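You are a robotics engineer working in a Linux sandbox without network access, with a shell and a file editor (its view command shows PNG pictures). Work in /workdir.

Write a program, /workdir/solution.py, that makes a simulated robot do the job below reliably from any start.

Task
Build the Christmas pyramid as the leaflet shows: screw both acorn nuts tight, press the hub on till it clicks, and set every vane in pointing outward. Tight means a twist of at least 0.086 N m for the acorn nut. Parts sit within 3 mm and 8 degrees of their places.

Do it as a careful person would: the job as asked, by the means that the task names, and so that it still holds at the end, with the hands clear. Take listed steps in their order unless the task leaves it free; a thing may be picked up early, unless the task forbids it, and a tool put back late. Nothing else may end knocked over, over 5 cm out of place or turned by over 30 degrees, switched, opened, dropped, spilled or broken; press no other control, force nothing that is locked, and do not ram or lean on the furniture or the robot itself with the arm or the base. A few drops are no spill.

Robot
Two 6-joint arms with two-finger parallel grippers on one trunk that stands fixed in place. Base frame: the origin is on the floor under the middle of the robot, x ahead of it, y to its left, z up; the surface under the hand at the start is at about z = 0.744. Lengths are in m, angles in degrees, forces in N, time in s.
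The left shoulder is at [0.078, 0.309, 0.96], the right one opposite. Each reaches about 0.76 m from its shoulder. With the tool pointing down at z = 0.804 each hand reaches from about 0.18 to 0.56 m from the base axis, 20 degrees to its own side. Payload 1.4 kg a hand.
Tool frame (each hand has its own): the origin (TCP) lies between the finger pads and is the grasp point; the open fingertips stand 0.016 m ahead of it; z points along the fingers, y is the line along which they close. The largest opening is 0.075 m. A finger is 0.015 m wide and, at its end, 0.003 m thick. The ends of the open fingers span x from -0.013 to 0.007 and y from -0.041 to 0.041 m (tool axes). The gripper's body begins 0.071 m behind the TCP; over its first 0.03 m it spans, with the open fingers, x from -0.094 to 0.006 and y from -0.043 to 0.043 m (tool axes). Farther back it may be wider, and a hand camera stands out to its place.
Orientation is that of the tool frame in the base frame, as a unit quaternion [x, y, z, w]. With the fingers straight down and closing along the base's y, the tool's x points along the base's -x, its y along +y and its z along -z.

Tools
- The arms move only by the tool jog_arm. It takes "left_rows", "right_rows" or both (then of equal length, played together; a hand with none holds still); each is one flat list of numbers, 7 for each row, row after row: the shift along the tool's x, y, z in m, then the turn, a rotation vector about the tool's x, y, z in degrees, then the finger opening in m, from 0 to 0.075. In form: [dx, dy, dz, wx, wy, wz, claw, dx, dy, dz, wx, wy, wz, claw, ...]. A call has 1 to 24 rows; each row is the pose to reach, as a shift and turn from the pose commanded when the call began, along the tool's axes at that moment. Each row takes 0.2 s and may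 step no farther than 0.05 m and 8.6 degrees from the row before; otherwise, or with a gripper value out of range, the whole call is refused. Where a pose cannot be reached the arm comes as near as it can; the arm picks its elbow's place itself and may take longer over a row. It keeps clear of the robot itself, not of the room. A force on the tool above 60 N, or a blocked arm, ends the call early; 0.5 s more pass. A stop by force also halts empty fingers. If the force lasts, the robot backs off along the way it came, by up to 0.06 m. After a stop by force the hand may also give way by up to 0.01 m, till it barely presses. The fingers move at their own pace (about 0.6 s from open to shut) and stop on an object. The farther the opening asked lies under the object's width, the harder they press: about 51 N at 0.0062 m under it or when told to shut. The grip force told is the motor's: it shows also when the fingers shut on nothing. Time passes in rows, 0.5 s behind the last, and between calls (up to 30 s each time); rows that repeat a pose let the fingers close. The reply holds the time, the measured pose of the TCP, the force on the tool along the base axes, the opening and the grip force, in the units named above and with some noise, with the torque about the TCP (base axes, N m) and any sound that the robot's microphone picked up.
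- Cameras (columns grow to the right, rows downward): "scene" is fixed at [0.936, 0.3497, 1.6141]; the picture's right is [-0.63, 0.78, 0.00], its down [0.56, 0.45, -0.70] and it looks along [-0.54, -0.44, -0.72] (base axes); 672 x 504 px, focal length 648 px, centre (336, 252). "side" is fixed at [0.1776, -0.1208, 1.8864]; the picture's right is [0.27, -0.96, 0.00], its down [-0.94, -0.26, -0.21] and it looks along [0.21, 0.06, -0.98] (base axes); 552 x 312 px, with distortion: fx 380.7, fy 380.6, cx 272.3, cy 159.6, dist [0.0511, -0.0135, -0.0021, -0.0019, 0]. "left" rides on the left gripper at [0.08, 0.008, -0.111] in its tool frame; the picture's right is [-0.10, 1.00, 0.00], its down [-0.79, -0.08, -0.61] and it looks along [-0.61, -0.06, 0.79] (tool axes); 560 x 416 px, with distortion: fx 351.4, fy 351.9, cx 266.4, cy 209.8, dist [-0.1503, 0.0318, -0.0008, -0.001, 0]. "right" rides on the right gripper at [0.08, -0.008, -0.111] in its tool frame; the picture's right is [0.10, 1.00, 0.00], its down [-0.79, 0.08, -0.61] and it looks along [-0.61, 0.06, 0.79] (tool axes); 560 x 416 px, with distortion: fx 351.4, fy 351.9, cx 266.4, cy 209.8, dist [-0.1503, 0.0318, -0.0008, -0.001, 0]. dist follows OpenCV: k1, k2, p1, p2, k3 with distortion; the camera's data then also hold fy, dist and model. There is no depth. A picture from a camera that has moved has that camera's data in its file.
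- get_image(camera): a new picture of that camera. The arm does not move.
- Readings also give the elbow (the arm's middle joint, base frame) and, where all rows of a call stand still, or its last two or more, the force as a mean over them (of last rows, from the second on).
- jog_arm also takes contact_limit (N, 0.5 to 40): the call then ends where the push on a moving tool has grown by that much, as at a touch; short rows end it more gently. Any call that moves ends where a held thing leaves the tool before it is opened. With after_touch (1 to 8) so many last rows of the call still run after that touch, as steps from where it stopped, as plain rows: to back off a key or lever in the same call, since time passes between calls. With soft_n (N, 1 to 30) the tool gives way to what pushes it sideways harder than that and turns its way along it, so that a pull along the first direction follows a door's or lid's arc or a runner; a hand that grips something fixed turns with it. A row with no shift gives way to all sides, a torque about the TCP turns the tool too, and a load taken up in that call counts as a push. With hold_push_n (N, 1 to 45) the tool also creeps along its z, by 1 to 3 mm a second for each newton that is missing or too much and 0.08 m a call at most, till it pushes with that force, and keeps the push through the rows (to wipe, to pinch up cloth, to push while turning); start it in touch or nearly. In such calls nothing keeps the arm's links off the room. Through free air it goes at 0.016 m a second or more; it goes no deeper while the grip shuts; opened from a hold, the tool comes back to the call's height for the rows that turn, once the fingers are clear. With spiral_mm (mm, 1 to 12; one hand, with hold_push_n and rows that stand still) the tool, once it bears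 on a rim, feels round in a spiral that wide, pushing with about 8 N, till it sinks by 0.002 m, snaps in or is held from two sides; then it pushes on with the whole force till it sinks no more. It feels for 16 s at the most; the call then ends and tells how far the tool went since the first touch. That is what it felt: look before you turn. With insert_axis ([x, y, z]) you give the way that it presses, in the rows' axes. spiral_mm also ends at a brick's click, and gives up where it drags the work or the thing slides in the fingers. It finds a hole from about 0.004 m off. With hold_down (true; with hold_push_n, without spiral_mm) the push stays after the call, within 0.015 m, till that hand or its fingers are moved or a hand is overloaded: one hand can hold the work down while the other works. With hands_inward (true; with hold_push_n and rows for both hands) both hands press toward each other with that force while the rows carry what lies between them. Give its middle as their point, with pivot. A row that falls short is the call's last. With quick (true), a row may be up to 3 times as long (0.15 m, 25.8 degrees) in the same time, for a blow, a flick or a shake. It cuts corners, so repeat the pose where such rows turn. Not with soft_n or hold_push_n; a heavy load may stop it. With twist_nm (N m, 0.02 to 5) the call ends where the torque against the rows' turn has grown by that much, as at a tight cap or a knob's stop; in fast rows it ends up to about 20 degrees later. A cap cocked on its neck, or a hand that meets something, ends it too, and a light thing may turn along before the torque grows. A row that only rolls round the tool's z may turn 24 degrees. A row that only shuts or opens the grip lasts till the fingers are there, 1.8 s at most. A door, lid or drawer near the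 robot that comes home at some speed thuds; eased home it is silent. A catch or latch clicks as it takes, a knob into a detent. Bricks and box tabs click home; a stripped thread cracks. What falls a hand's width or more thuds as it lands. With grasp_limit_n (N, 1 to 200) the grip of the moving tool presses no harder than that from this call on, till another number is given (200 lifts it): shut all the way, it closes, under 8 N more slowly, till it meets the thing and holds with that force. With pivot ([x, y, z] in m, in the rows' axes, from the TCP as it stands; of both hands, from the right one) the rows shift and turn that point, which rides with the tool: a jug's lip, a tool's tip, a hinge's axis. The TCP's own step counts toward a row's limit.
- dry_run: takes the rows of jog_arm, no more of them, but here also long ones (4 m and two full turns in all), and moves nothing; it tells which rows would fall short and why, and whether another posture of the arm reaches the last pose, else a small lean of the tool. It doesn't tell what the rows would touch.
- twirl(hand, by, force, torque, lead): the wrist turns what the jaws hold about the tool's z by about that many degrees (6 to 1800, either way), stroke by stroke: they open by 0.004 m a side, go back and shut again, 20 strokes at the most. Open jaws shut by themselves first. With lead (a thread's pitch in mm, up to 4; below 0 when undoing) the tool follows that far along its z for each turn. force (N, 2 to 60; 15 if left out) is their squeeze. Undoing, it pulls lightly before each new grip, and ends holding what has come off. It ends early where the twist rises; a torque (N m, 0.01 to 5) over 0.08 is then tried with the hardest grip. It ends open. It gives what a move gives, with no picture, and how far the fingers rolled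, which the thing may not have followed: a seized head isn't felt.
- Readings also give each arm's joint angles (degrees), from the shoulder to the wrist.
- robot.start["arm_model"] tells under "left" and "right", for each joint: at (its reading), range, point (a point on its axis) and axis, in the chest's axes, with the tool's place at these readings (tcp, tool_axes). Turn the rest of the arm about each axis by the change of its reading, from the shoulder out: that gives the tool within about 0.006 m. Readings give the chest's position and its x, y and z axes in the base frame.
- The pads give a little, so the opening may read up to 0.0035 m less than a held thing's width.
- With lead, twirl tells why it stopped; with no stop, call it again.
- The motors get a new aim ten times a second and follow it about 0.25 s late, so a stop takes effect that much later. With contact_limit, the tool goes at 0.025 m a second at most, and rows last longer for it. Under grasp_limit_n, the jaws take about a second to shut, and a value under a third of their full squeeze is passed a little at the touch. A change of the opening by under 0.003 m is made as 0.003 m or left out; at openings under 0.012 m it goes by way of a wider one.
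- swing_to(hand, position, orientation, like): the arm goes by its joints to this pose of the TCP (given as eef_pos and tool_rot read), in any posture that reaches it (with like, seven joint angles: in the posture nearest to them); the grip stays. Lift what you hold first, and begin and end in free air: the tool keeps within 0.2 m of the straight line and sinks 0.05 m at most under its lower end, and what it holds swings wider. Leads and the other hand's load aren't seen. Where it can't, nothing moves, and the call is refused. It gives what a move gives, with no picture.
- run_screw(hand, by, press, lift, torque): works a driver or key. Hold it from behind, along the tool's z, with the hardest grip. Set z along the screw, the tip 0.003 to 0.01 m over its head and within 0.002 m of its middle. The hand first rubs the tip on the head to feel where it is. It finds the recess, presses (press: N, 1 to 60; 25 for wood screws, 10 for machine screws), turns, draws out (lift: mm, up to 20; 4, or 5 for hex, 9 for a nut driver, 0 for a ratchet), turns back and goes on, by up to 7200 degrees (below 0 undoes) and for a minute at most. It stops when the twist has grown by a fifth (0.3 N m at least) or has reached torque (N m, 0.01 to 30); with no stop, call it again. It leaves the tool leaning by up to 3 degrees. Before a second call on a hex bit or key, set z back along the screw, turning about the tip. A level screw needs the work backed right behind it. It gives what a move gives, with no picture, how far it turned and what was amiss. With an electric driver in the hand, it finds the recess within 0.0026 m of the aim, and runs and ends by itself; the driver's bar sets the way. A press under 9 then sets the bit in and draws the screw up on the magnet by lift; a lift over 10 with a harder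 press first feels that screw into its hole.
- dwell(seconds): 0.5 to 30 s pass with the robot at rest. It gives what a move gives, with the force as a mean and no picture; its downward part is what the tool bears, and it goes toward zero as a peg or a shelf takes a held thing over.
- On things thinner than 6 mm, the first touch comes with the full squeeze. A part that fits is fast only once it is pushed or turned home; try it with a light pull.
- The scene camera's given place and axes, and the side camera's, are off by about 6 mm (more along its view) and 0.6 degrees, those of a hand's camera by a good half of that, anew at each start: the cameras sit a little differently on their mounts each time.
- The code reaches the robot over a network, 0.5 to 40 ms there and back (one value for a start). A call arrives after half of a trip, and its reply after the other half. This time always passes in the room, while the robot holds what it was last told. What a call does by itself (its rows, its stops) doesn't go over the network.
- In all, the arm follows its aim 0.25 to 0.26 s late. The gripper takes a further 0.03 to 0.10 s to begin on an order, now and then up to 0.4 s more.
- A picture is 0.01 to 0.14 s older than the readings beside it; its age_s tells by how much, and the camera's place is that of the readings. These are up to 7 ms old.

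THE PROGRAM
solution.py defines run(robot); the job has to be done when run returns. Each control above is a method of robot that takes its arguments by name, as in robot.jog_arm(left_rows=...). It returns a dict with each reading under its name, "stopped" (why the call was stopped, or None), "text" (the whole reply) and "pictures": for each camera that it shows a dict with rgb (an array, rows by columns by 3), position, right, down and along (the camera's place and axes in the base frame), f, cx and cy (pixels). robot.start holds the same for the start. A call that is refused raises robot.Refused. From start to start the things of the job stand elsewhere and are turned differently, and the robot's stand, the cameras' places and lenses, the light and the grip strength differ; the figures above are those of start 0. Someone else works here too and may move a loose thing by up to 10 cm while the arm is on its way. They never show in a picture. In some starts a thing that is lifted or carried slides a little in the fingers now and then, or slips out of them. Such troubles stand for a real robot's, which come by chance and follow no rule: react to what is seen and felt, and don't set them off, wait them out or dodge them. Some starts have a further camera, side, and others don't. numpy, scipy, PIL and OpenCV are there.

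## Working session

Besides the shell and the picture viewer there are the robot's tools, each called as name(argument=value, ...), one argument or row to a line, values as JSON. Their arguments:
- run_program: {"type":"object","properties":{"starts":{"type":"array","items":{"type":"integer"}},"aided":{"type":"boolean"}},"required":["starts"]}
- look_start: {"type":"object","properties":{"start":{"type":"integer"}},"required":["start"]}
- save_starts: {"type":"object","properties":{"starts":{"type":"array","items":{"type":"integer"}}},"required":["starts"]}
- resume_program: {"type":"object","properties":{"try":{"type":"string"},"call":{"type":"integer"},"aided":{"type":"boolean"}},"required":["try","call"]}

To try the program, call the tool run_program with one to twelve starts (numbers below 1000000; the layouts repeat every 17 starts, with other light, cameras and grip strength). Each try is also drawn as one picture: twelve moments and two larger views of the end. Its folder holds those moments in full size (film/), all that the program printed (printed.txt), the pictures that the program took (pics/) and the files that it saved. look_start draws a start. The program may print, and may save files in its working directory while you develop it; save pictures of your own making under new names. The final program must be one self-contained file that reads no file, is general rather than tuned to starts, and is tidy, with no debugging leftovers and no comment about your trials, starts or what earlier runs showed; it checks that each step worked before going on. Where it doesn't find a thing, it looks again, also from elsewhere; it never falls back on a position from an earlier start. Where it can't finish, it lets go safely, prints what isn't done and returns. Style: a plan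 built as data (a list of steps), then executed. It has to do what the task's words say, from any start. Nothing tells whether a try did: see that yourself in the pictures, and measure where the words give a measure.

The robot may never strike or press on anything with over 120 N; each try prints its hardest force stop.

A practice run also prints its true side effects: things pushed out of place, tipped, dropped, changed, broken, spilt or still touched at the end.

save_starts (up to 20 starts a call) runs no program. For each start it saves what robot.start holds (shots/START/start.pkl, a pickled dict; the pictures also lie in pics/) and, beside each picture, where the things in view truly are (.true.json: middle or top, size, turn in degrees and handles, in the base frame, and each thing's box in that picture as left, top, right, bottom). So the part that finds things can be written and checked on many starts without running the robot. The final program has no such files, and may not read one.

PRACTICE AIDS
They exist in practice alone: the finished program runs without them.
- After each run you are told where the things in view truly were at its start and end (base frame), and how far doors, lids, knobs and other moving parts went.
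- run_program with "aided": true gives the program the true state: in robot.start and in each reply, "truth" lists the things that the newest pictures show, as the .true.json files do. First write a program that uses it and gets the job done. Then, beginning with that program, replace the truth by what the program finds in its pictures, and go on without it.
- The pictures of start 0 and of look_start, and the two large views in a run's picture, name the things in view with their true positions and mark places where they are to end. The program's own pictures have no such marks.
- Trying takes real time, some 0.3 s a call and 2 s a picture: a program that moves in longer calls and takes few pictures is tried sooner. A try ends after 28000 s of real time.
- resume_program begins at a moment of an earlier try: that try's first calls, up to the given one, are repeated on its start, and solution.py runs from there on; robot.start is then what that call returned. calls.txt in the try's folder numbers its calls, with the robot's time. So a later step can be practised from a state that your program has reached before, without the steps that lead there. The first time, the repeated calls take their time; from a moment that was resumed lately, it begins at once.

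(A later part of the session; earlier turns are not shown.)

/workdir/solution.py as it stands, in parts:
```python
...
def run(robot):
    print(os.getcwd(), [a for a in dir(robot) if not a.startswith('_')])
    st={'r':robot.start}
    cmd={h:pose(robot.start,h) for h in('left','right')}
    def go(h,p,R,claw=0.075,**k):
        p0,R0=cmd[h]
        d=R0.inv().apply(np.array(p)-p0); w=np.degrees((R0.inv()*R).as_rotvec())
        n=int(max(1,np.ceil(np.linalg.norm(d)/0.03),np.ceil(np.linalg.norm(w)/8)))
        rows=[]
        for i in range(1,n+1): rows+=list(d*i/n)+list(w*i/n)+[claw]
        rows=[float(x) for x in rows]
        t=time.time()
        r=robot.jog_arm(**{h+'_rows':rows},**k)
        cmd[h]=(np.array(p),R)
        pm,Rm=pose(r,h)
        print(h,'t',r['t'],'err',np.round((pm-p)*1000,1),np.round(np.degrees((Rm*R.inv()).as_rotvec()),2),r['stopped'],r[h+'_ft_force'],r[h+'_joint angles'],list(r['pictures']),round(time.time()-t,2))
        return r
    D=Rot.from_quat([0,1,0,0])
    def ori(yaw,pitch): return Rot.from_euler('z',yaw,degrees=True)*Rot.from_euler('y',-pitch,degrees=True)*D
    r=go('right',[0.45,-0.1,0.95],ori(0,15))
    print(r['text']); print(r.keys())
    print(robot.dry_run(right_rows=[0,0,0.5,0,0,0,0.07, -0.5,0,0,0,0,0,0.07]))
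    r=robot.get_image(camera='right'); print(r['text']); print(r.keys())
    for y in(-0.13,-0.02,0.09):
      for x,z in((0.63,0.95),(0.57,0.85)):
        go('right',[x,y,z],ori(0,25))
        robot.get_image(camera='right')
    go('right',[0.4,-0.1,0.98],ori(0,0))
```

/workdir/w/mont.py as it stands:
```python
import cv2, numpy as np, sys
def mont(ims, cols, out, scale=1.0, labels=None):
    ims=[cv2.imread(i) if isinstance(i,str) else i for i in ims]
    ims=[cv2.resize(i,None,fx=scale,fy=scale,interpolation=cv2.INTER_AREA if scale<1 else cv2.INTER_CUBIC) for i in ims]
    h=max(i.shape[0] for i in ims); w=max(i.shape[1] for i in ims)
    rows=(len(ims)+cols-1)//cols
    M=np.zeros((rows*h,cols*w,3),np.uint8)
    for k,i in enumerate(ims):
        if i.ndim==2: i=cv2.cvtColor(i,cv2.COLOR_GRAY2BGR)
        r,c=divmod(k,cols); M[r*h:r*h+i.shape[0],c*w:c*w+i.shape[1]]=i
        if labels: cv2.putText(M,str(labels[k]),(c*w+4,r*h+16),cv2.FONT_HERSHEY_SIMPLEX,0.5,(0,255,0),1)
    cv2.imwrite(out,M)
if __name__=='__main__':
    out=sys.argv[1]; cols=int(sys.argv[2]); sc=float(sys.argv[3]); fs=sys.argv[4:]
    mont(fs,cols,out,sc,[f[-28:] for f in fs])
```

```bash
cd /workdir; cat > w/cam0.py <<'E'
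import pickle,numpy as np,cv2
def ray(p,u,v):
    K=np.array([[p['f'],0,p['cx']],[0,p.get('fy',p['f']),p['cy']],[0,0,1]])
    x=cv2.undistortPoints(np.array([[[u,v]]],float),K,np.array(p.get('dist',np.zeros(5))))[0,0]
    return np.array(p['right'])*x[0]+np.array(p['down'])*x[1]+np.array(p['along'])
def onz(p,u,v,z):
    d=ray(p,u,v); return p['position']+d*(z-p['position'][2])/d[2]
E
python3 - <<'E'
import sys; sys.path.insert(0,'w')
from cam0 import *
d=pickle.load(open('shots/5/start.pkl','rb'))
p=d['pictures']['scene']
print(onz(p,100,270,0.735), onz(p,301,185,0.765), onz(p,88,392,0.747), onz(p,357,455,0.747),onz(p,451,88,0.747))
d=pickle.load(open('shots/7/start.pkl','rb'))
p=d['pictures']['scene']
print(onz(p,467,275,0.738), onz(p,487,455,0.75), onz(p,553,325,0.75),onz(p,156,268,0.75))
for s in range(17):
    d=pickle.load(open(f'shots/{s}/start.pkl','rb'))
    print(s,{c:(p['rgb'].shape[:2],p['f']) for c,p in d['pictures'].items()},d['pictures']['scene']['position'],d['left_eef_pos'],d['right_eef_pos'])
E
```

```text
[0.61541913 0.19888166 0.735     ] [ 0.38679177 -0.01936309  0.765     ] [0.5215915  0.39168574 0.747     ] [0.19959333 0.38978861 0.747     ] [ 0.2063284  -0.39197636  0.747     ]
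[ 0.63486696 -0.41261351  0.738     ] [ 0.25501579 -0.58031758  0.75      ] [ 0.58140052 -0.61706374  0.75      ] [0.34688799 0.21176909 0.75      ]
0 {'scene': ((504, 672), 647.6), 'right': ((416, 560), 351.4), 'left': ((416, 560), 351.4), 'side': ((312, 552), 380.7)} [0.936  0.3497 1.6141] [0.2795, 0.4367, 0.9731] [0.3448, -0.1957, 0.9766]
1 {'scene': ((504, 672), 530.7), 'right': ((416, 560), 351.4), 'left': ((416, 560), 351.4), 'side': ((312, 552), 410.3)} [ 0.8006 -0.3276  1.6814] [0.3077, 0.1268, 1.0102] [0.3039, -0.1344, 0.9693]
2 {'scene': ((504, 672), 692.4), 'right': ((416, 560), 351.4), 'left': ((416, 560), 351.4), 'side': ((312, 552), 420.2)} [0.822  1.0088 1.7085] [0.308, 0.2482, 1.0014] [0.2678, -0.031, 0.9723]
3 {'scene': ((504, 672), 575.0), 'right': ((416, 560), 351.4), 'left': ((416, 560), 351.4), 'side': ((312, 552), 420.2)} [0.8804 0.4769 1.5046] [0.3484, 0.1835, 0.9644] [0.2634, -0.0658, 0.9654]
4 {'scene': ((504, 672), 550.9), 'right': ((416, 560), 351.4), 'left': ((416, 560), 351.4), 'side': ((312, 552), 319.3)} [0.9507 0.6143 1.4369] [0.2695, 0.457, 0.9724] [0.3061, -0.1297, 0.9745]
5 {'scene': ((504, 672), 679.2), 'right': ((416, 560), 351.4), 'left': ((416, 560), 351.4), 'side': ((312, 552), 420.2)} [0.1259 0.7568 1.4156] [0.3007, 0.2548, 1.0173] [0.2721, -0.0281, 0.9668]
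6 {'scene': ((504, 672), 557.2), 'right': ((416, 560), 351.4), 'left': ((416, 560), 351.4), 'side': ((312, 552), 420.2)} [ 0.7874 -0.7506  1.3901] [0.2379, 0.4966, 0.976] [0.2848, -0.431, 0.9744]
7 {'scene': ((504, 672), 692.4), 'right': ((416, 560), 351.4), 'left': ((416, 560), 351.4), 'side': ((312, 552), 368.6)} [-0.298  -0.5385  1.9827] [0.2861, 0.4285, 0.9918] [0.3335, -0.2101, 0.9736]
8 {'scene': ((504, 672), 692.4), 'right': ((416, 560), 351.4), 'left': ((416, 560), 351.4), 'side': ((312, 552), 420.2)} [0.0162 0.9743 1.5642] [0.3451, 0.1918, 0.9698] [0.2757, -0.4424, 0.9674]
9 {'scene': ((504, 672), 518.6), 'right': ((416, 560), 351.4), 'left': ((416, 560), 351.4), 'side': ((312, 552), 279.0)} [0.3966 0.618  1.6301] [0.2833, 0.4332, 0.9787] [0.2841, -0.1792, 1.032]
10 {'scene': ((504, 672), 627.5), 'right': ((416, 560), 351.4), 'left': ((416, 560), 351.4), 'side': ((312, 552), 420.2)} [0.9007 0.5838 1.4871] [0.2918, 0.2671, 1.0136] [0.2652, -0.061, 1.0013]
11 {'scene': ((504, 672), 589.0), 'right': ((416, 560), 351.4), 'left': ((416, 560), 351.4), 'side': ((312, 552), 420.2)} [0.7941 0.2025 1.6845] [0.3255, 0.277, 0.9801] [0.2661, -0.0566, 0.9819]
12 {'scene': ((504, 672), 614.8), 'right': ((416, 560), 351.4), 'left': ((416, 560), 351.4), 'side': ((312, 552), 420.2)} [0.8925 0.3232 1.5972] [0.3143, 0.2414, 0.9736] [0.2707, -0.0364, 0.9736]
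13 {'scene': ((504, 672), 595.4), 'right': ((416, 560), 351.4), 'left': ((416, 560), 351.4), 'side': ((312, 552), 420.2)} [ 0.9667 -0.0083  1.6835] [0.2576, 0.4724, 0.9995] [0.3084, -0.1256, 0.9732]
14 {'scene': ((504, 672), 640.1), 'right': ((416, 560), 351.4), 'left': ((416, 560), 351.4), 'side': ((312, 552), 420.2)} [0.8451 0.4809 1.415 ] [0.2876, 0.1689, 1.0319] [0.2697, -0.04, 0.9713]
15 {'scene': ((504, 672), 480.0), 'right': ((416, 560), 351.4), 'left': ((416, 560), 351.4), 'side': ((312, 552), 420.2)} [ 0.3863 -0.6317  1.5665] [0.3145, 0.2321, 0.9669] [0.2982, -0.4089, 0.9644]
16 {'scene': ((504, 672), 541.4), 'right': ((416, 560), 351.4), 'left': ((416, 560), 351.4), 'side': ((312, 552), 420.2)} [ 0.9317 -0.0777  1.6011] [0.2164, 0.506, 1.025] [0.2719, -0.0315, 0.9682]
```

```bash
cd /workdir; sed -i 's/for y in(-0.13,-0.02,0.09):/for y in(-0.33,-0.2,-0.07):/; s/((0.63,0.95),(0.57,0.85))/((0.70,1.06),(0.65,0.95))/' solution.py
```

```text
(no output)
```

run_program(
  starts=[0],
  aided=true,
)

```text
start 0: the program ran to its end; ended at 13 s after 16 calls; force stops 0; side effects: none; picture: runs/003_start0/film.png
truly, at the start (base frame, m): carousel with spindle middle [0.526, 0.007, 0.835], turned -171.0 degrees; turned angel middle [0.485, 0.249, 0.769], turned -110.0 degrees; turned spruce middle [0.336, 0.182, 0.781], turned 5.0 degrees; turned pillar middle [0.557, 0.122, 0.829], turned -96.0 degrees; turned pillar middle [0.563, 0.182, 0.829], turned -96.0 degrees; cross beam middle [0.28, -0.152, 0.769], turned -96.0 degrees; pyramid vane middle [0.472, -0.351, 0.782], turned -6.0 degrees; pyramid vane middle [0.464, -0.431, 0.782], turned -6.0 degrees; pyramid vane middle [0.456, -0.511, 0.782], turned -6.0 degrees;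 pyramid vane middle [0.322, -0.337, 0.782], turned -6.0 degrees; pyramid vane middle [0.314, -0.416, 0.782], turned -6.0 degrees; pyramid vane middle [0.307, -0.496, 0.782], turned -6.0 degrees; wax tea light middle [0.341, 0.044, 0.764], turned 177.0 degrees; wax tea light middle [0.269, 0.069, 0.759], turned -146.0 degrees; wax tea light middle [0.332, 0.135, 0.764], turned -96.0 degrees; wax tea light middle [0.336, 0.26, 0.758], turned -126.0 degrees
truly, at the end (base frame, m): carousel with spindle middle [0.526, 0.007, 0.835], turned -171.0 degrees; turned angel middle [0.485, 0.249, 0.769], turned -110.0 degrees; turned spruce middle [0.336, 0.182, 0.781], turned 5.0 degrees; turned pillar middle [0.557, 0.122, 0.829], turned -96.0 degrees; turned pillar middle [0.563, 0.182, 0.829], turned -96.0 degrees; cross beam middle [0.28, -0.152, 0.769], turned -96.0 degrees; pyramid vane middle [0.472, -0.351, 0.782], turned -6.0 degrees; pyramid vane middle [0.464, -0.431, 0.782], turned -6.0 degrees; pyramid vane middle [0.456, -0.511, 0.782], turned -6.0 degrees; pyramid vane middle [0.322, -0.337, 0.782], turned -6.0 degrees; pyramid vane middle [0.314, -0.416, 0.782], turned -6.0 degrees; pyramid vane middle [0.307, -0.496, 0.782], turned -6.0 degrees; wax tea light middle [0.341, 0.044, 0.764], turned 177.0 degrees; wax tea light middle [0.269, 0.069, 0.759], turned -146.0 degrees; wax tea light middle [0.332, 0.135, 0.764], turned -96.0 degrees; wax tea light middle [0.336, 0.26, 0.758], turned -126.0 degrees
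.0, 'tilt': 0, 'foot_top_z': [0.764, 0.774]}, {'name': 'pyramid vane', 'centre': [0.472, -0.351, 0.782], 'size': [0.101, 0.038, 0.031], 'yaw': -6.0, 'tilt': 0, 'foot_top_z': [0.766, 0.798]}, {'name': 'pyramid vane', 'centre': [0.464, -0.431, 0.782], 'size': [0.101, 0.038, 0.031], 'yaw': -6.0, 'tilt': 0, 'foot_top_z': [0.766, 0.798]}, {'name': 'pyramid vane', 'centre': [0.456, -0.511, 0.782], 'size': [0.101, 0.038, 0.031], 'yaw': -6.0, 'tilt': 0, 'foot_top_z': [0.766, 0.798]}, {'name': 'pyramid vane', 'centre': [0.322, -0.337, 0.782], 'size': [0.101, 0.038, 0.031], 'yaw': -6.0, 'tilt': 0, 'foot_top_z': [0.766, 0.798]}, {'name': 'pyramid vane', 'centre': [0.314, -0.416, 0.782], 'size': [0.101, 0.038, 0.031], 'yaw': -6.0, 'tilt': 0, 'foot_top_z': [0.766, 0.798]}, {'name': 'pyramid vane', 'centre': [0.307, -0.496, 0.782], 'size': [0.101, 0.038, 0.031], 'yaw': -6.0, 'tilt': 0, 'foot_top_z': [0.766, 0.798]}, {'name': 'wax tea light', 'centre': [0.341, 0.044, 0.764], 'size': [0.038, 0.038, 0.016], 'yaw': 177.0, 'tilt': 0, 'foot_top_z': [0.756, 0.772]}, {'name': 'wax tea light', 'centre': [0.269, 0.069, 0.759], 'size': [0.038, 0.038, 0.016], 'yaw': -146.0, 'tilt': 26, 'foot_top_z': [0.74, 0.778]}, {'name': 'wax tea light', 'centre': [0.332, 0.135, 0.764], 'size': [0.038, 0.038, 0.016], 'yaw': -96.0, 'tilt': 0, 'foot_top_z': [0.756, 0.772]}, {'name': 'wax tea light', 'centre': [0.336, 0.26, 0.758], 'size': [0.038, 0.038, 0.016], 'yaw': -126.0, 'tilt': 22, 'foot_top_z': [0.741, 0.776]}], 'pictures': {}}
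taken
dict_keys(['stopped', 'text', 'taken', 'truth', 'pictures'])
right t 3.1 err [-140.2  153.1  -59.3] [ 1.43  0.4  -0.62] None [-0.5, -1.3, -0.3] [14.2, 55.4, 0.0, 17.9, 82.4, 94.8, 14.1] [] 1.11
right t 4.6 err [-174.   147.2  -71.1] [-0.14  7.28  0.09] None [2.8, 1.1, 0.0] [16.1, 31.6, 0.0, 86.8, 44.6, 94.9, 15.2] [] 0.93
right t 6.4 err [-168.   121.2  -94.3] [1.85 3.21 0.65] None [-1.8, 0.3, -0.4] [25.5, 59.7, 0.0, 17.5, 82.1, 97.4, 23.9] [] 1.14
right t 7.9 err [-191.9  112.9 -102.1] [-0.16  7.28  0.2 ] None [3.5, 0.7, 0.3] [28.7, 38.3, 0.0, 83.0, 43.1, 98.5, 27.4] [] 1.11
right t 9.3 err [-203.7   63.5 -143.1] [0.3  6.24 0.77] None [-1.2, -0.7, -0.3] [34.5, 63.8, 0.0, 20.8, 79.5, 100.0, 32.5] [] 1.0
right t 10.8 err [-213.7   60.  -134.3] [0.31 6.24 0.19] None [1.1, 0.5, 0.9] [38.4, 45.7, 0.0, 78.0, 41.3, 101.3, 36.8] [] 1.41
right t 13.1 err [-205.3   60.5 -111.3] [-0.23  5.96 -0.11] None [0.9, 0.8, -0.9] [53.1, 18.2, 0.0, 110.7, 54.8, 85.3, 53.1] [] 1.69
```

```bash
cd /workdir; ls runs/003_start0 runs/003_start0/*/; cut -c1-900 runs/003_start0/printed.txt | head -40; cut -c1-300 runs/003_start0/calls.txt | head -5;  python3 w/mont.py w/a.png 3 1 runs/003_start0/pics/*[1-9]_right.png
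```

```text
runs/003_start0:
calls.txt
film
film.png
pics
printed.txt
solution.py

runs/003_start0/film/:
00_0s.png
01_0s.png
02_6s.png
03_6s.png
04_6s.png
05_6s.png
06_13s.png
07_13s.png
08_13s.png
09_13s.png
10_13s.png
11_13s.png

runs/003_start0/pics/:
000_left.json
000_left.png
000_right.json
000_right.png
000_scene.json
000_scene.png
000_side.json
000_side.png
003_right.json
003_right.png
005_right.json
005_right.png
007_right.json
007_right.png
010_right.json
010_right.png
012_right.json
012_right.png
014_right.json
014_right.png
016_right.json
016_right.png
/workdir/runs/003_start0 ['Refused', 'start']
right t 1.6 err [-2.  -0.7  4.3] [0.31 0.18 0.27] None [-3.0, -1.4, -0.6] [27.1, 33.8, 0.0, 65.6, 67.1, 96.4, 26.1] [] 1.09
t: 1.6
left_eef_pos: [0.2795, 0.4369, 0.9731]
left_tool_rot: [-0.002, 1.0, 0.006, -0.001]
left_ft_force: [0.5, 0.1, 0.0]
left_wrist_torque: [0.0, -0.02, 0.02]
left_gripper_width: 0.0751
left_grip_force: 0.2
left_joint angles: [-27.1, 5.2, 0.0, 100.7, 73.9, 90.7, -26.9]
left_elbow: [0.099, 0.32, 1.223]
right_eef_pos: [0.448, -0.1007, 0.9543]
right_tool_rot: [-0.002, 0.992, 0.003, 0.129]
right_ft_force: [-3.0, -1.4, -0.6]
right_wrist_torque: [0.01, -0.01, 0.0]
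right_gripper_width: 0.0751
right_grip_force: 0.0
right_joint angles: [27.1, 33.8, 0.0, 65.6, 67.1, 96.4, 26.1]
right_elbow: [0.209, -0.2241, 1.1792]
right joints allow a turn about the tool's z of: [90.0, -150.0]
chest position: [0.0001, 0.0, 0.96]
chest axes: [[1.0, 0.0, 0.0], [0.0, 1.0, 0.0], [0.0, 0.0, 1.0]]
dict_keys(['stopped', 'text', 't', 'left_eef_pos', 'left_tool_rot', 'left_ft_force', 'left_wrist_torque', 'left_gripper_width', 'left_grip_force', 'left_joint angles', 'left_elbow', 'right_eef_pos', 'right_tool_rot', 'right_ft_force', 'right_wrist_torque', 'right_gripper_width', 'right_grip_force', 'right_joint angles', 'right_elbow', "right joints allow a turn about the tool's z of", 'chest position', 'chest axes', 'truth', 'pictures'])
{'stopped': None, 'text': 'right hand would fall short: row 1, 2 (row 1: the arm is stretched; short by 0.102 m and 0.0 degrees; no clear posture reaches the last pose from here)', 'right hand would fall short': 'row 1, 2 (row 1: the arm is stretched; short by 0.102 m and 0.0 degrees; no clear posture reaches the last pose from here)', 'truth': [{'name': 'carousel with spindle', 'centre': [0.526, 0.007, 0.835], 'size': [0.092, 0.092, 0.157], 'yaw': -171.0, 'tilt': 0, 'foot_top_z': [0.756, 0.913]}, {'name': 'turned angel', 'centre': [0.485, 0.249, 0.769], 'size': [0.025, 0.025, 0.048], 'yaw': -110.0, 'tilt': 0, 'foot_top_z': [0.744, 0.793]}, {'name': 'turned spruce', 'centre': [0.336, 0.182, 0.781], 'size': [0.026, 0.026, 0.049], 'yaw': 5.0, 'tilt': 0, 'foot_top_z': [0.756, 0.805]}, {'name': 'turned pillar', 'centre': [0.557, 0.122, 0.829], 'size': [0.021, 0.021, 0.142], 'yaw': -96.0, 'ti
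taken
dict_keys(['stopped', 'text', 'taken', 'truth', 'pictures'])
right t 3.1 err [-140.2  153.1  -59.3] [ 1.43  0.4  -0.62] None [-0.5, -1.3, -0.3] [14.2, 55.4, 0.0, 17.9, 82.4, 94.8, 14.1] [] 1.11
right t 4.6 err [-174.   147.2  -71.1] [-0.14  7.28  0.09] None [2.8, 1.1, 0.0] [16.1, 31.6, 0.0, 86.8, 44.6, 94.9, 15.2] [] 0.93
right t 6.4 err [-168.   121.2  -94.3] [1.85 3.21 0.65] None [-1.8, 0.3, -0.4] [25.5, 59.7, 0.0, 17.5, 82.1, 97.4, 23.9] [] 1.14
right t 7.9 err [-191.9  112.9 -102.1] [-0.16  7.28  0.2 ] None [3.5, 0.7, 0.3] [28.7, 38.3, 0.0, 83.0, 43.1, 98.5, 27.4] [] 1.11
right t 9.3 err [-203.7   63.5 -143.1] [0.3  6.24 0.77] None [-1.2, -0.7, -0.3] [34.5, 63.8, 0.0, 20.8, 79.5, 100.0, 32.5] [] 1.0
right t 10.8 err [-213.7   60.  -134.3] [0.31 6.24 0.19] None [1.1, 0.5, 0.9] [38.4, 45.7, 0.0, 78.0, 41.3, 101.3, 36.8] [] 1.41
right t 13.1 err [-205.3   60.5 -111.3] [-0.23  5.96 -0.11] None [0.9, 0.8, -0.9] [53.1, 18.2, 0.0, 110.7, 54.8, 85.3, 53.1] [] 1.69
1 1.6 s jog_arm
2 1.6 s dry_run
3 1.6 s get_image
4 3.1 s jog_arm
5 3.1 s get_image
```

View /workdir/w/a.png

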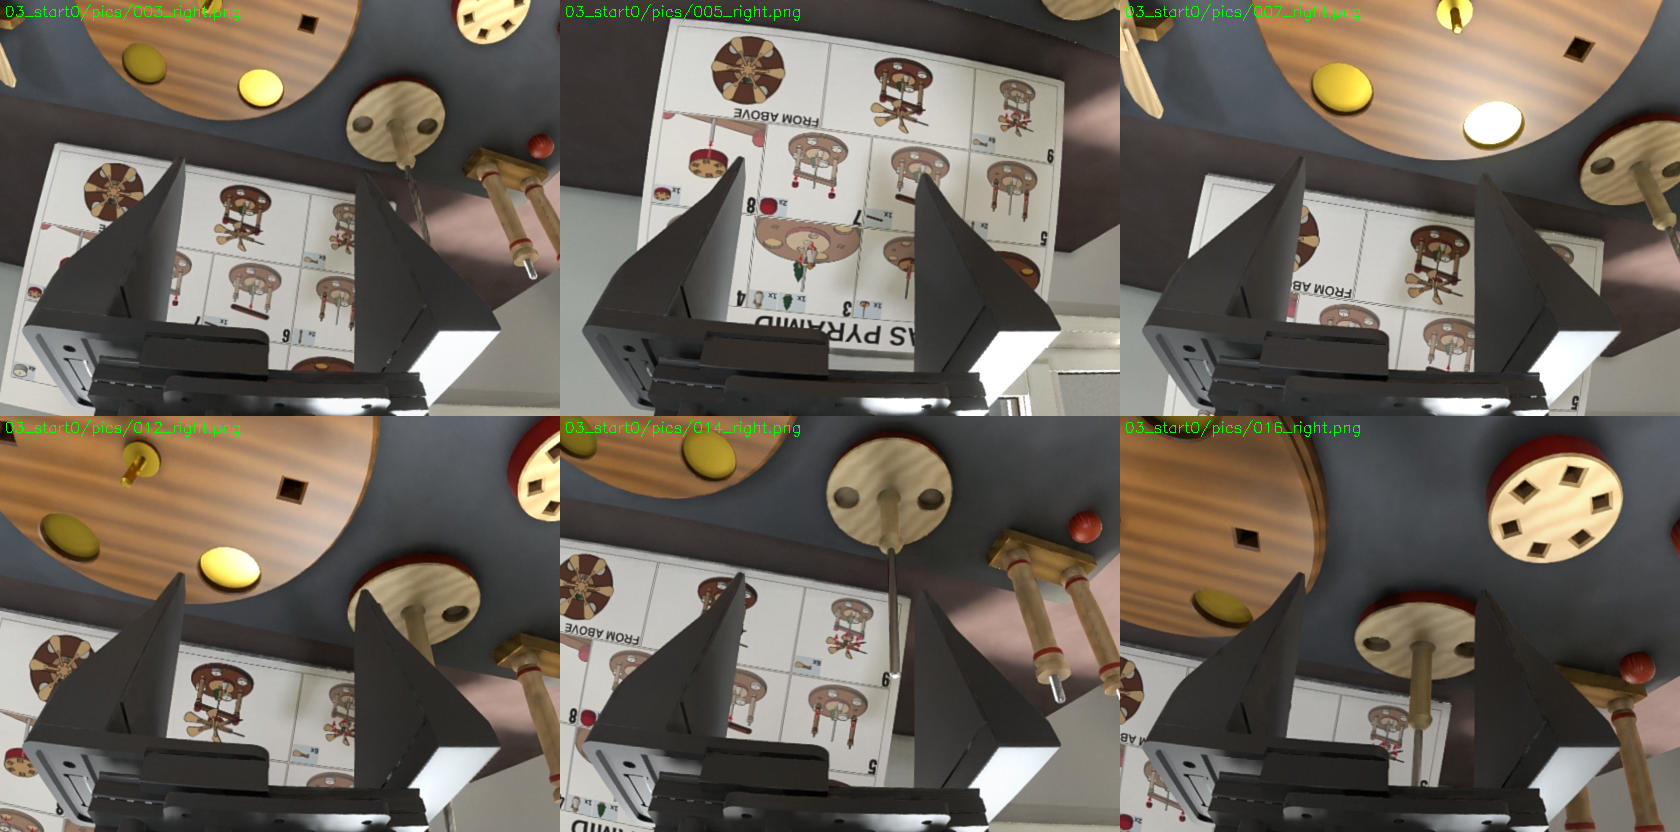

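```bash
cd /workdir; cat > w/kin.py <<'E'
import numpy as np
from scipy.spatial.transform import Rotation as Rot
def rotv(w):
    a=np.sqrt(w[0]*w[0]+w[1]*w[1]+w[2]*w[2])
    if a<1e-12: return np.eye(3)
    x,y,z=w[0]/a,w[1]/a,w[2]/a
    K=np.array([[0,-z,y],[z,0,-x],[-y,x,0]])
    return np.eye(3)+np.sin(a)*K+(1-np.cos(a))*K@K
def logr(R): return Rot.from_matrix(R).as_rotvec()
def T(R=None,p=(0,0,0)):
    M=np.eye(4)
    if R is not None: M[:3,:3]=R
    M[:3,3]=p; return M
def inv(M): return T(M[:3,:3].T,-M[:3,:3].T@M[:3,3])
def Rz(d): return rotv(np.array([0,0,np.radians(d)]))
def Ry(d): return rotv(np.array([0,np.radians(d),0]))
def Rx(d): return rotv(np.array([np.radians(d),0,0]))
DOWN=np.diag([-1.,1,-1])
def ori(yaw,pitch,roll=0): return Rz(yaw)@Ry(-pitch)@DOWN@Rz(roll)
J=[0,1,3,4,5,6]
class Kin:
    def __init__(s,start,h):
        m=start['arm_model'][h]
        C=np.array(start['chest axes']).T; c=np.array(start['chest position'])
        s.at=np.radians(m['at'])[J]; s.lim=np.radians(m['range'])[J]
        s.pt=np.array(m['point'])[J]@C.T+c; ax=np.array(m['axis'])[J]@C.T; s.ax=ax/np.linalg.norm(ax,axis=1)[:,None]
        s.T0=T(Rot.from_matrix(C@np.array(m['tool_axes']).T).as_matrix(),C@m['tcp']+c)
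    def fk(s,q,full=False):
        R=np.eye(3);p=np.zeros(3);A=[];P=[]
        for i in range(6):
            A.append(R@s.ax[i]);P.append(R@s.pt[i]+p)
            Ri=rotv(s.ax[i]*(q[i]-s.at[i])); p=p+R@(s.pt[i]-Ri@s.pt[i]); R=R@Ri
        M=T(R,p)@s.T0
        if not full: return M
        A=np.array(A);P=np.array(P)
        return M,np.vstack([np.cross(A,M[:3,3]-P).T,A.T]),P
    def ik(s,M,q):
        q=np.array(q,float);W=np.array([1,1,1,.2,.2,.2])
        for it in range(40):
            F,Jm,_=s.fk(q,True)
            e=np.r_[M[:3,3]-F[:3,3],logr(M[:3,:3]@F[:3,:3].T)]*W
            if np.linalg.norm(e)<2e-5: break
            Jw=Jm*W[:,None]
            d=np.linalg.solve(Jw.T@Jw+1e-5*np.eye(6),Jw.T@e)
            q=np.clip(q+d*min(1,0.4/np.abs(d).max()),s.lim[:,0],s.lim[:,1])
        return q,np.linalg.norm(e)
def pose(r,h): return T(Rot.from_quat(r[h+'_tool_rot']).as_matrix(),r[h+'_eef_pos'])
def joints(r,h): return np.radians(r[h+'_joint angles'])[J]
E
cat > w/exp.py <<'E'
import numpy as np, pickle, time
from kin import *
np.set_printoptions(suppress=True,precision=2,linewidth=200)
class X:
    def __init__(s,robot):
        s.robot=robot; s.r=robot.start
        st=robot.start if 'arm_model' in robot.start else pickle.load(open('/workdir/shots/0/start.pkl','rb'))
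        s.kin={h:Kin(st,h) for h in('left','right')}
        if 'left_eef_pos' not in s.r: s.r=robot.dwell(seconds=0.5)
        s.cmd={h:pose(s.r,h) for h in s.kin}; s.claw={h:min(0.075,s.r[h+'_gripper_width']) if s.r[h+'_grip_force']<2 else 0 for h in s.kin}; s.log=[]; s.pics=[]
    def rep(s,h,tag=''):
        r=s.r;M=pose(r,h);C=s.cmd[h]
        ex={k:v for k,v in r.items() if not(k.startswith(('left_','right_','chest')) or k in('t','text','stopped','truth','pictures') or 'joints allow' in k)}
        print(tag,h,'t',r['t'],'p',M[:3,3]*1000,'err',(M[:3,3]-C[:3,3])*1000,np.degrees(logr(M[:3,:3]@C[:3,:3].T)),r['stopped'] or '','F',r[h+'_ft_force'],'w',r[h+'_gripper_width'],r[h+'_grip_force'],ex or '')
        s.log.append((h,C.copy(),{k:v for k,v in r.items() if k not in('pictures','text')}))
    def path(s,h,Ms,claw=None,tag='',**k):
        if claw is not None: s.claw[h]=claw
        for a in range(0,len(Ms),24):
            rows=[];C=inv(s.cmd[h])
            for M in Ms[a:a+24]:
                D=C@M; rows+=list(D[:3,3])+list(np.degrees(logr(D[:3,:3])))+[s.claw[h]]
            s.r=s.robot.jog_arm(**{h+'_rows':[float(x) for x in rows]},**k); s.cmd[h]=M.copy()
        s.rep(h,tag); return s.r
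    def go(s,h,M,claw=None,step=0.03,hold=0,**k):
        q,e=s.kin[h].ik(M,joints(s.r,h))
        if e>1e-3: print('UNREACHABLE',h,M[:3,3],e,np.degrees(q)); return None
        C=s.cmd[h]; d=M[:3,3]-C[:3,3]; w=logr(M[:3,:3]@C[:3,:3].T)
        n=int(max(1,np.ceil(np.linalg.norm(d)/step),np.ceil(np.degrees(np.linalg.norm(w))/8)))
        return s.path(h,[T(rotv(w*i/n)@C[:3,:3],C[:3,3]+d*i/n) for i in range(1,n+1)]+[M]*hold,claw,**k)
    def pic(s,c,tag=''):
        r=s.robot.get_image(camera=c); p=dict(r['pictures'][c]); p['cam']=c; p['tag']=tag;p['truth']=r.get('truth')
        p['r']={k:v for k,v in s.r.items() if k not in('pictures','text','truth')}; p['cmd']=s.cmd.get(c); s.pics.append(p); return p
    def save(s): pickle.dump(dict(log=s.log,pics=s.pics),open('data.pkl','wb'))
E
cat > solution.py <<'E'
import sys; sys.path.insert(0,'/workdir/w')
from exp import *
def run(robot):
    x=X(robot)
    for h in x.kin: print(x.kin[h].fk(joints(x.r,h))-pose(x.r,h))
    x.go('right',T(ori(0,50),[0.55,-0.3,1.02]))
    for y in(-0.33,-0.2,-0.09):
      for xx,z,pt in((0.69,1.09,52),(0.66,0.98,48)):
        x.go('right',T(ori(0,pt),[xx,y,z]),hold=1); x.pic('right')
    x.go('right',T(ori(0,0),[0.35,-0.25,0.98]))
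    x.save()
E
```

```text
(no output)
```

run_program(
  starts=[0],
)

```text
start 0: the program ran to its end; ended at 8 s after 10 calls; force stops 0; side effects: none; picture: runs/004_start0/film.png
truly, at the start (base frame, m): carousel with spindle middle [0.526, 0.007, 0.835], turned -171.0 degrees; turned angel middle [0.485, 0.249, 0.769], turned -110.0 degrees; turned spruce middle [0.336, 0.182, 0.781], turned 5.0 degrees; turned pillar middle [0.557, 0.122, 0.829], turned -96.0 degrees; turned pillar middle [0.563, 0.182, 0.829], turned -96.0 degrees; cross beam middle [0.28, -0.152, 0.769], turned -96.0 degrees; pyramid vane middle [0.472, -0.351, 0.782], turned -6.0 degrees; pyramid vane middle [0.464, -0.431, 0.782], turned -6.0 degrees; pyramid vane middle [0.456, -0.511, 0.782], turned -6.0 degrees; pyramid vane middle [0.322, -0.337, 0.782], turned -6.0 degrees; pyramid vane middle [0.314, -0.416, 0.782], turned -6.0 degrees; pyramid vane middle [0.307, -0.496, 0.782], turned -6.0 degrees; wax tea light middle [0.341, 0.044, 0.764], turned 177.0 degrees; wax tea light middle [0.269, 0.069, 0.759], turned -146.0 degrees; wax tea light middle [0.332, 0.135, 0.764], turned -96.0 degrees; wax tea light middle [0.336, 0.26, 0.758], turned -126.0 degrees
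truly, at the end (base frame, m): carousel with spindle middle [0.526, 0.007, 0.835], turned -171.0 degrees; turned angel middle [0.485, 0.249, 0.769], turned -110.0 degrees; turned spruce middle [0.336, 0.182, 0.781], turned 5.0 degrees; turned pillar middle [0.557, 0.122, 0.829], turned -96.0 degrees; turned pillar middle [0.563, 0.182, 0.829], turned -96.0 degrees; cross beam middle [0.28, -0.152, 0.769], turned -96.0 degrees; pyramid vane middle [0.472, -0.351, 0.782], turned -6.0 degrees; pyramid vane middle [0.464, -0.431, 0.782], turned -6.0 degrees; pyramid vane middle [0.456, -0.511, 0.782], turned -6.0 degrees; pyramid vane middle [0.322, -0.337, 0.782], turned -6.0 degrees; pyramid vane middle [0.314, -0.416, 0.782], turned -6.0 degrees; pyramid vane middle [0.307, -0.496, 0.782], turned -6.0 degrees; wax tea light middle [0.341, 0.044, 0.764], turned 177.0 degrees; wax tea light middle [0.269, 0.069, 0.759], turned -146.0 degrees; wax tea light middle [0.332, 0.135, 0.764], turned -96.0 degrees; wax tea light middle [0.336, 0.26, 0.758], turned -126.0 degrees
[[-0.  0. -0. -0.]
 [ 0. -0.  0.  0.]
 [ 0.  0.  0.  0.]
 [ 0.  0.  0.  0.]]
[[-0.  0. -0.  0.]
 [ 0.  0.  0.  0.]
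 [-0.  0. -0. -0.]
 [ 0.  0.  0.  0.]]
 right t 2.2 p [ 547.7 -299.7 1029.6] err [-2.3  0.3  9.6] [-0.06 -0.57 -0.15]  F [-1.2, 0.3, 0.3] w 0.0751 0.0 
UNREACHABLE right [ 0.69 -0.33  1.09] 0.03190628199508323 [-3.26 60.88  2.   64.92 87.43 -2.  ]
 right t 3.9 p [ 657.7 -328.4  988.8] err [-2.3  1.6  8.8] [-0.02 -0.77 -0.51]  F [-2.1, -0.8, -0.6] w 0.0751 0.1 
UNREACHABLE right [ 0.69 -0.2   1.09] 0.04277809515687755 [10.77 56.99 10.96 60.03 98.45  6.61]
 right t 5.7 p [ 659.  -198.4  985.9] err [-1.   1.6  5.9] [ 0.17 -0.57  0.45]  F [-2.0, -0.1, -0.7] w 0.0751 0.1 
UNREACHABLE right [ 0.69 -0.09  1.09] 0.06746821428797076 [ 21.77  61.49   5.16  62.88 106.96  13.68]
UNREACHABLE right [ 0.66 -0.09  0.98] 0.060509578185131176 [ 22.56  64.75  14.87  54.6  106.55  15.52]
 right t 8.5 p [ 353.1 -249.   977.7] err [ 3.1  1.  -2.3] [-0.34  0.34 -0.11]  F [0.1, 1.1, -0.1] w 0.0751 0.0
```

```bash
cd /workdir; python3 - <<'E'
import sys,glob,cv2; sys.path.insert(0,'w')
from mont import *
fs=sorted(glob.glob('runs/004_start0/pics/*_right.png'))[1:]
print(fs)
mont([cv2.imread(f)[::-1,::-1] for f in (fs[0],fs[1],fs[3])]+[cv2.resize(cv2.imread('shots/7/pics/000_scene.png')[60:290,300:560],None,fx=1.8,fy=1.8,interpolation=cv2.INTER_CUBIC)],2,'w/a.png',1.7)
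E
```

```text
['runs/004_start0/pics/002_right.png', 'runs/004_start0/pics/004_right.png', 'runs/004_start0/pics/005_right.png', 'runs/004_start0/pics/008_right.png', 'runs/004_start0/pics/009_right.png', 'runs/004_start0/pics/010_right.png']
```

View /workdir/w/a.png

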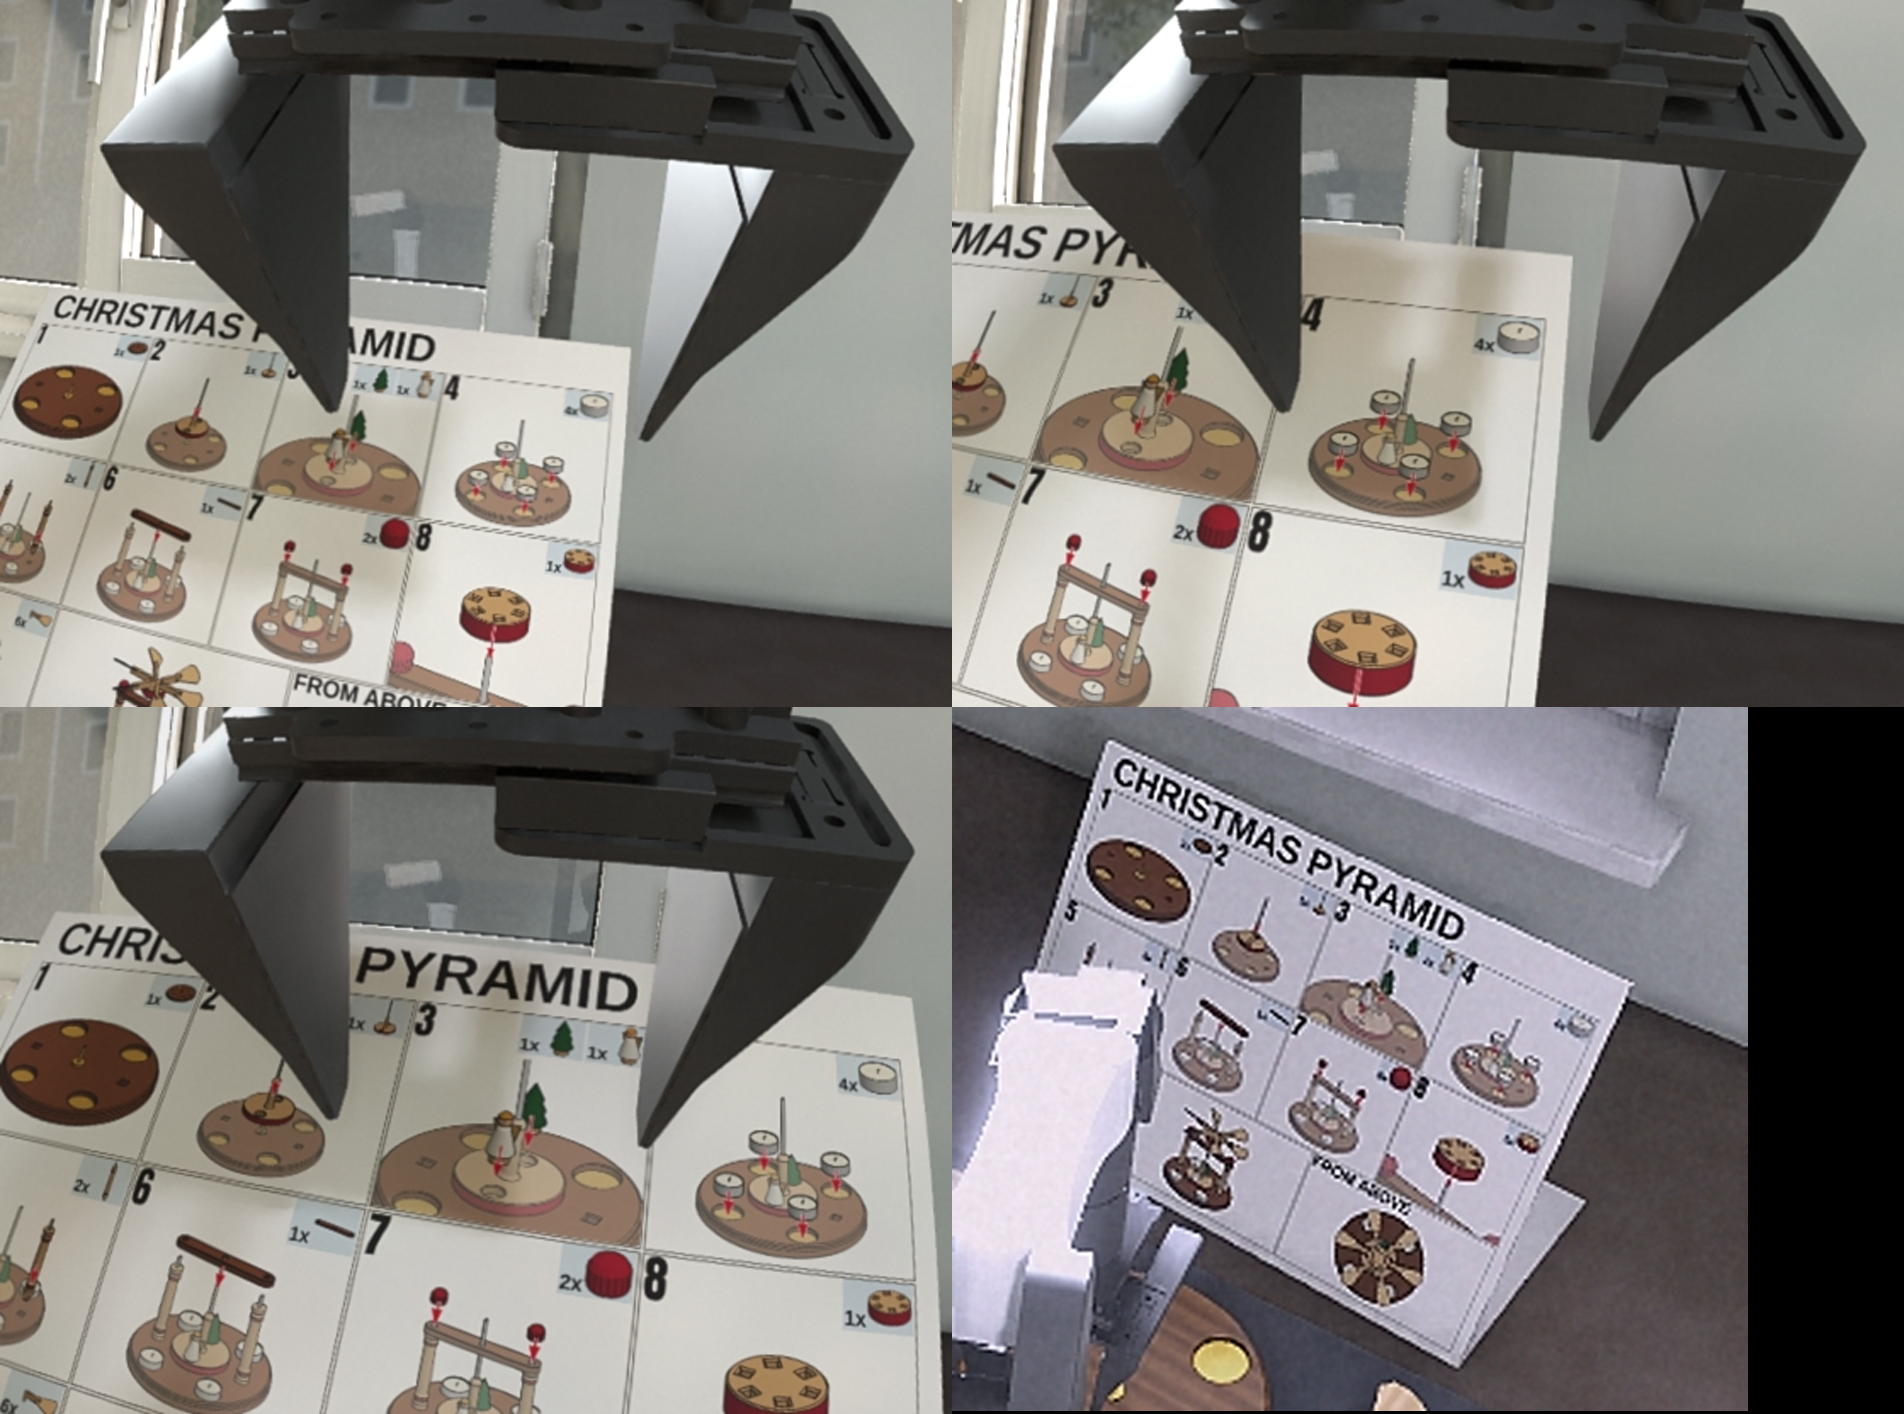

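```bash
cd /workdir; cat > solution.py <<'E'
import sys; sys.path.insert(0,'/workdir/w')
from exp import *
def run(robot):
    x=X(robot)
    def view(h,tg,d,pitch=0,roll=0,yaw=None,claw=None,tag=''):
        b=np.array([0.06,0.3 if h=='left' else -0.3])
        if yaw is None: yaw=np.degrees(np.arctan2(tg[1]-b[1],tg[0]-b[0]))
        R=ori(yaw,pitch,roll)
        a=R@np.array([-0.61,0.06 if h=='right' else -0.06,0.79])
        if x.go(h,T(R,np.array(tg)-a*(d-0.135)),hold=1,claw=claw): x.pic(h,tag)
    B=[0.387,-0.019,0.765]
    x.go('left',T(ori(0,0),[0.27,0.36,1.0]))
    for d,p,r in((0.35,0,0),(0.3,0,0),(0.22,0,0),(0.22,0,50),(0.25,0,100),(0.25,10,0),(0.22,0,-50),(0.25,0,-100),(0.3,-15,0),(0.24,-15,0),(0.28,25,0),(0.2,15,0)):
        view('right',B,d,p,r,tag='base')
    view('right',[0.224,-0.016,0.76],0.3,-20,0,tag='beam')
    view('right',[0.224,-0.016,0.76],0.2,-10,55,tag='beam')
    view('right',[0.24,-0.016,0.76],0.17,0,55,tag='beam')
    V=[0.28,-0.196,0.775]
    for d,p,r in((0.28,-10,0),(0.18,-20,20),(0.17,0,20),(0.17,0,70),(0.17,0,110),(0.17,0,20),(0.17,0,-30),(0.17,0,-70),(0.17,0,-110)):
        view('right',V,d,p,r,tag='vane')
    x.go('right',T(ori(0,0),[0.3,-0.3,0.98]))
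    x.pic('scene');x.pic('side')
    for d,p,r in((0.35,0,0),(0.3,0,0),(0.24,0,0),(0.27,0,50),(0.27,0,-50),(0.3,15,0)):
        view('left',B,d,p,r,tag='base')
    x.go('left',T(ori(0,0),[0.27,0.22,0.9]))
    view('left',[0.34,0.2,0.76],0.2,-10,0,tag='hub')
    view('left',[0.35,0.2,0.76],0.17,10,0,tag='hub')
    view('left',[0.44,0.184,0.76],0.21,10,0,tag='car')
    view('left',[0.452,0.184,0.84],0.22,35,0,tag='car')
    view('left',[0.472,0.314,0.84],0.23,35,0,tag='pil')
    view('left',[0.472,0.314,0.88],0.18,30,0,tag='pil')
    view('left',[0.412,0.326,0.78],0.19,30,0,tag='spruce')
    view('left',[0.424,0.40,0.77],0.18,30,0,tag='angel')
    view('left',[0.36,0.34,0.775],0.16,25,0,tag='nut')
    view('left',[0.27,0.34,0.76],0.18,0,0,tag='tea')
    x.go('left',T(ori(0,0),[0.3,0.3,0.98]))
    for w in(0.05,0.03,0.015,0):
        x.go('left',x.cmd['left'],claw=w,hold=2); x.pic('left','fing')
    x.save()
E
```

```text
(no output)
```

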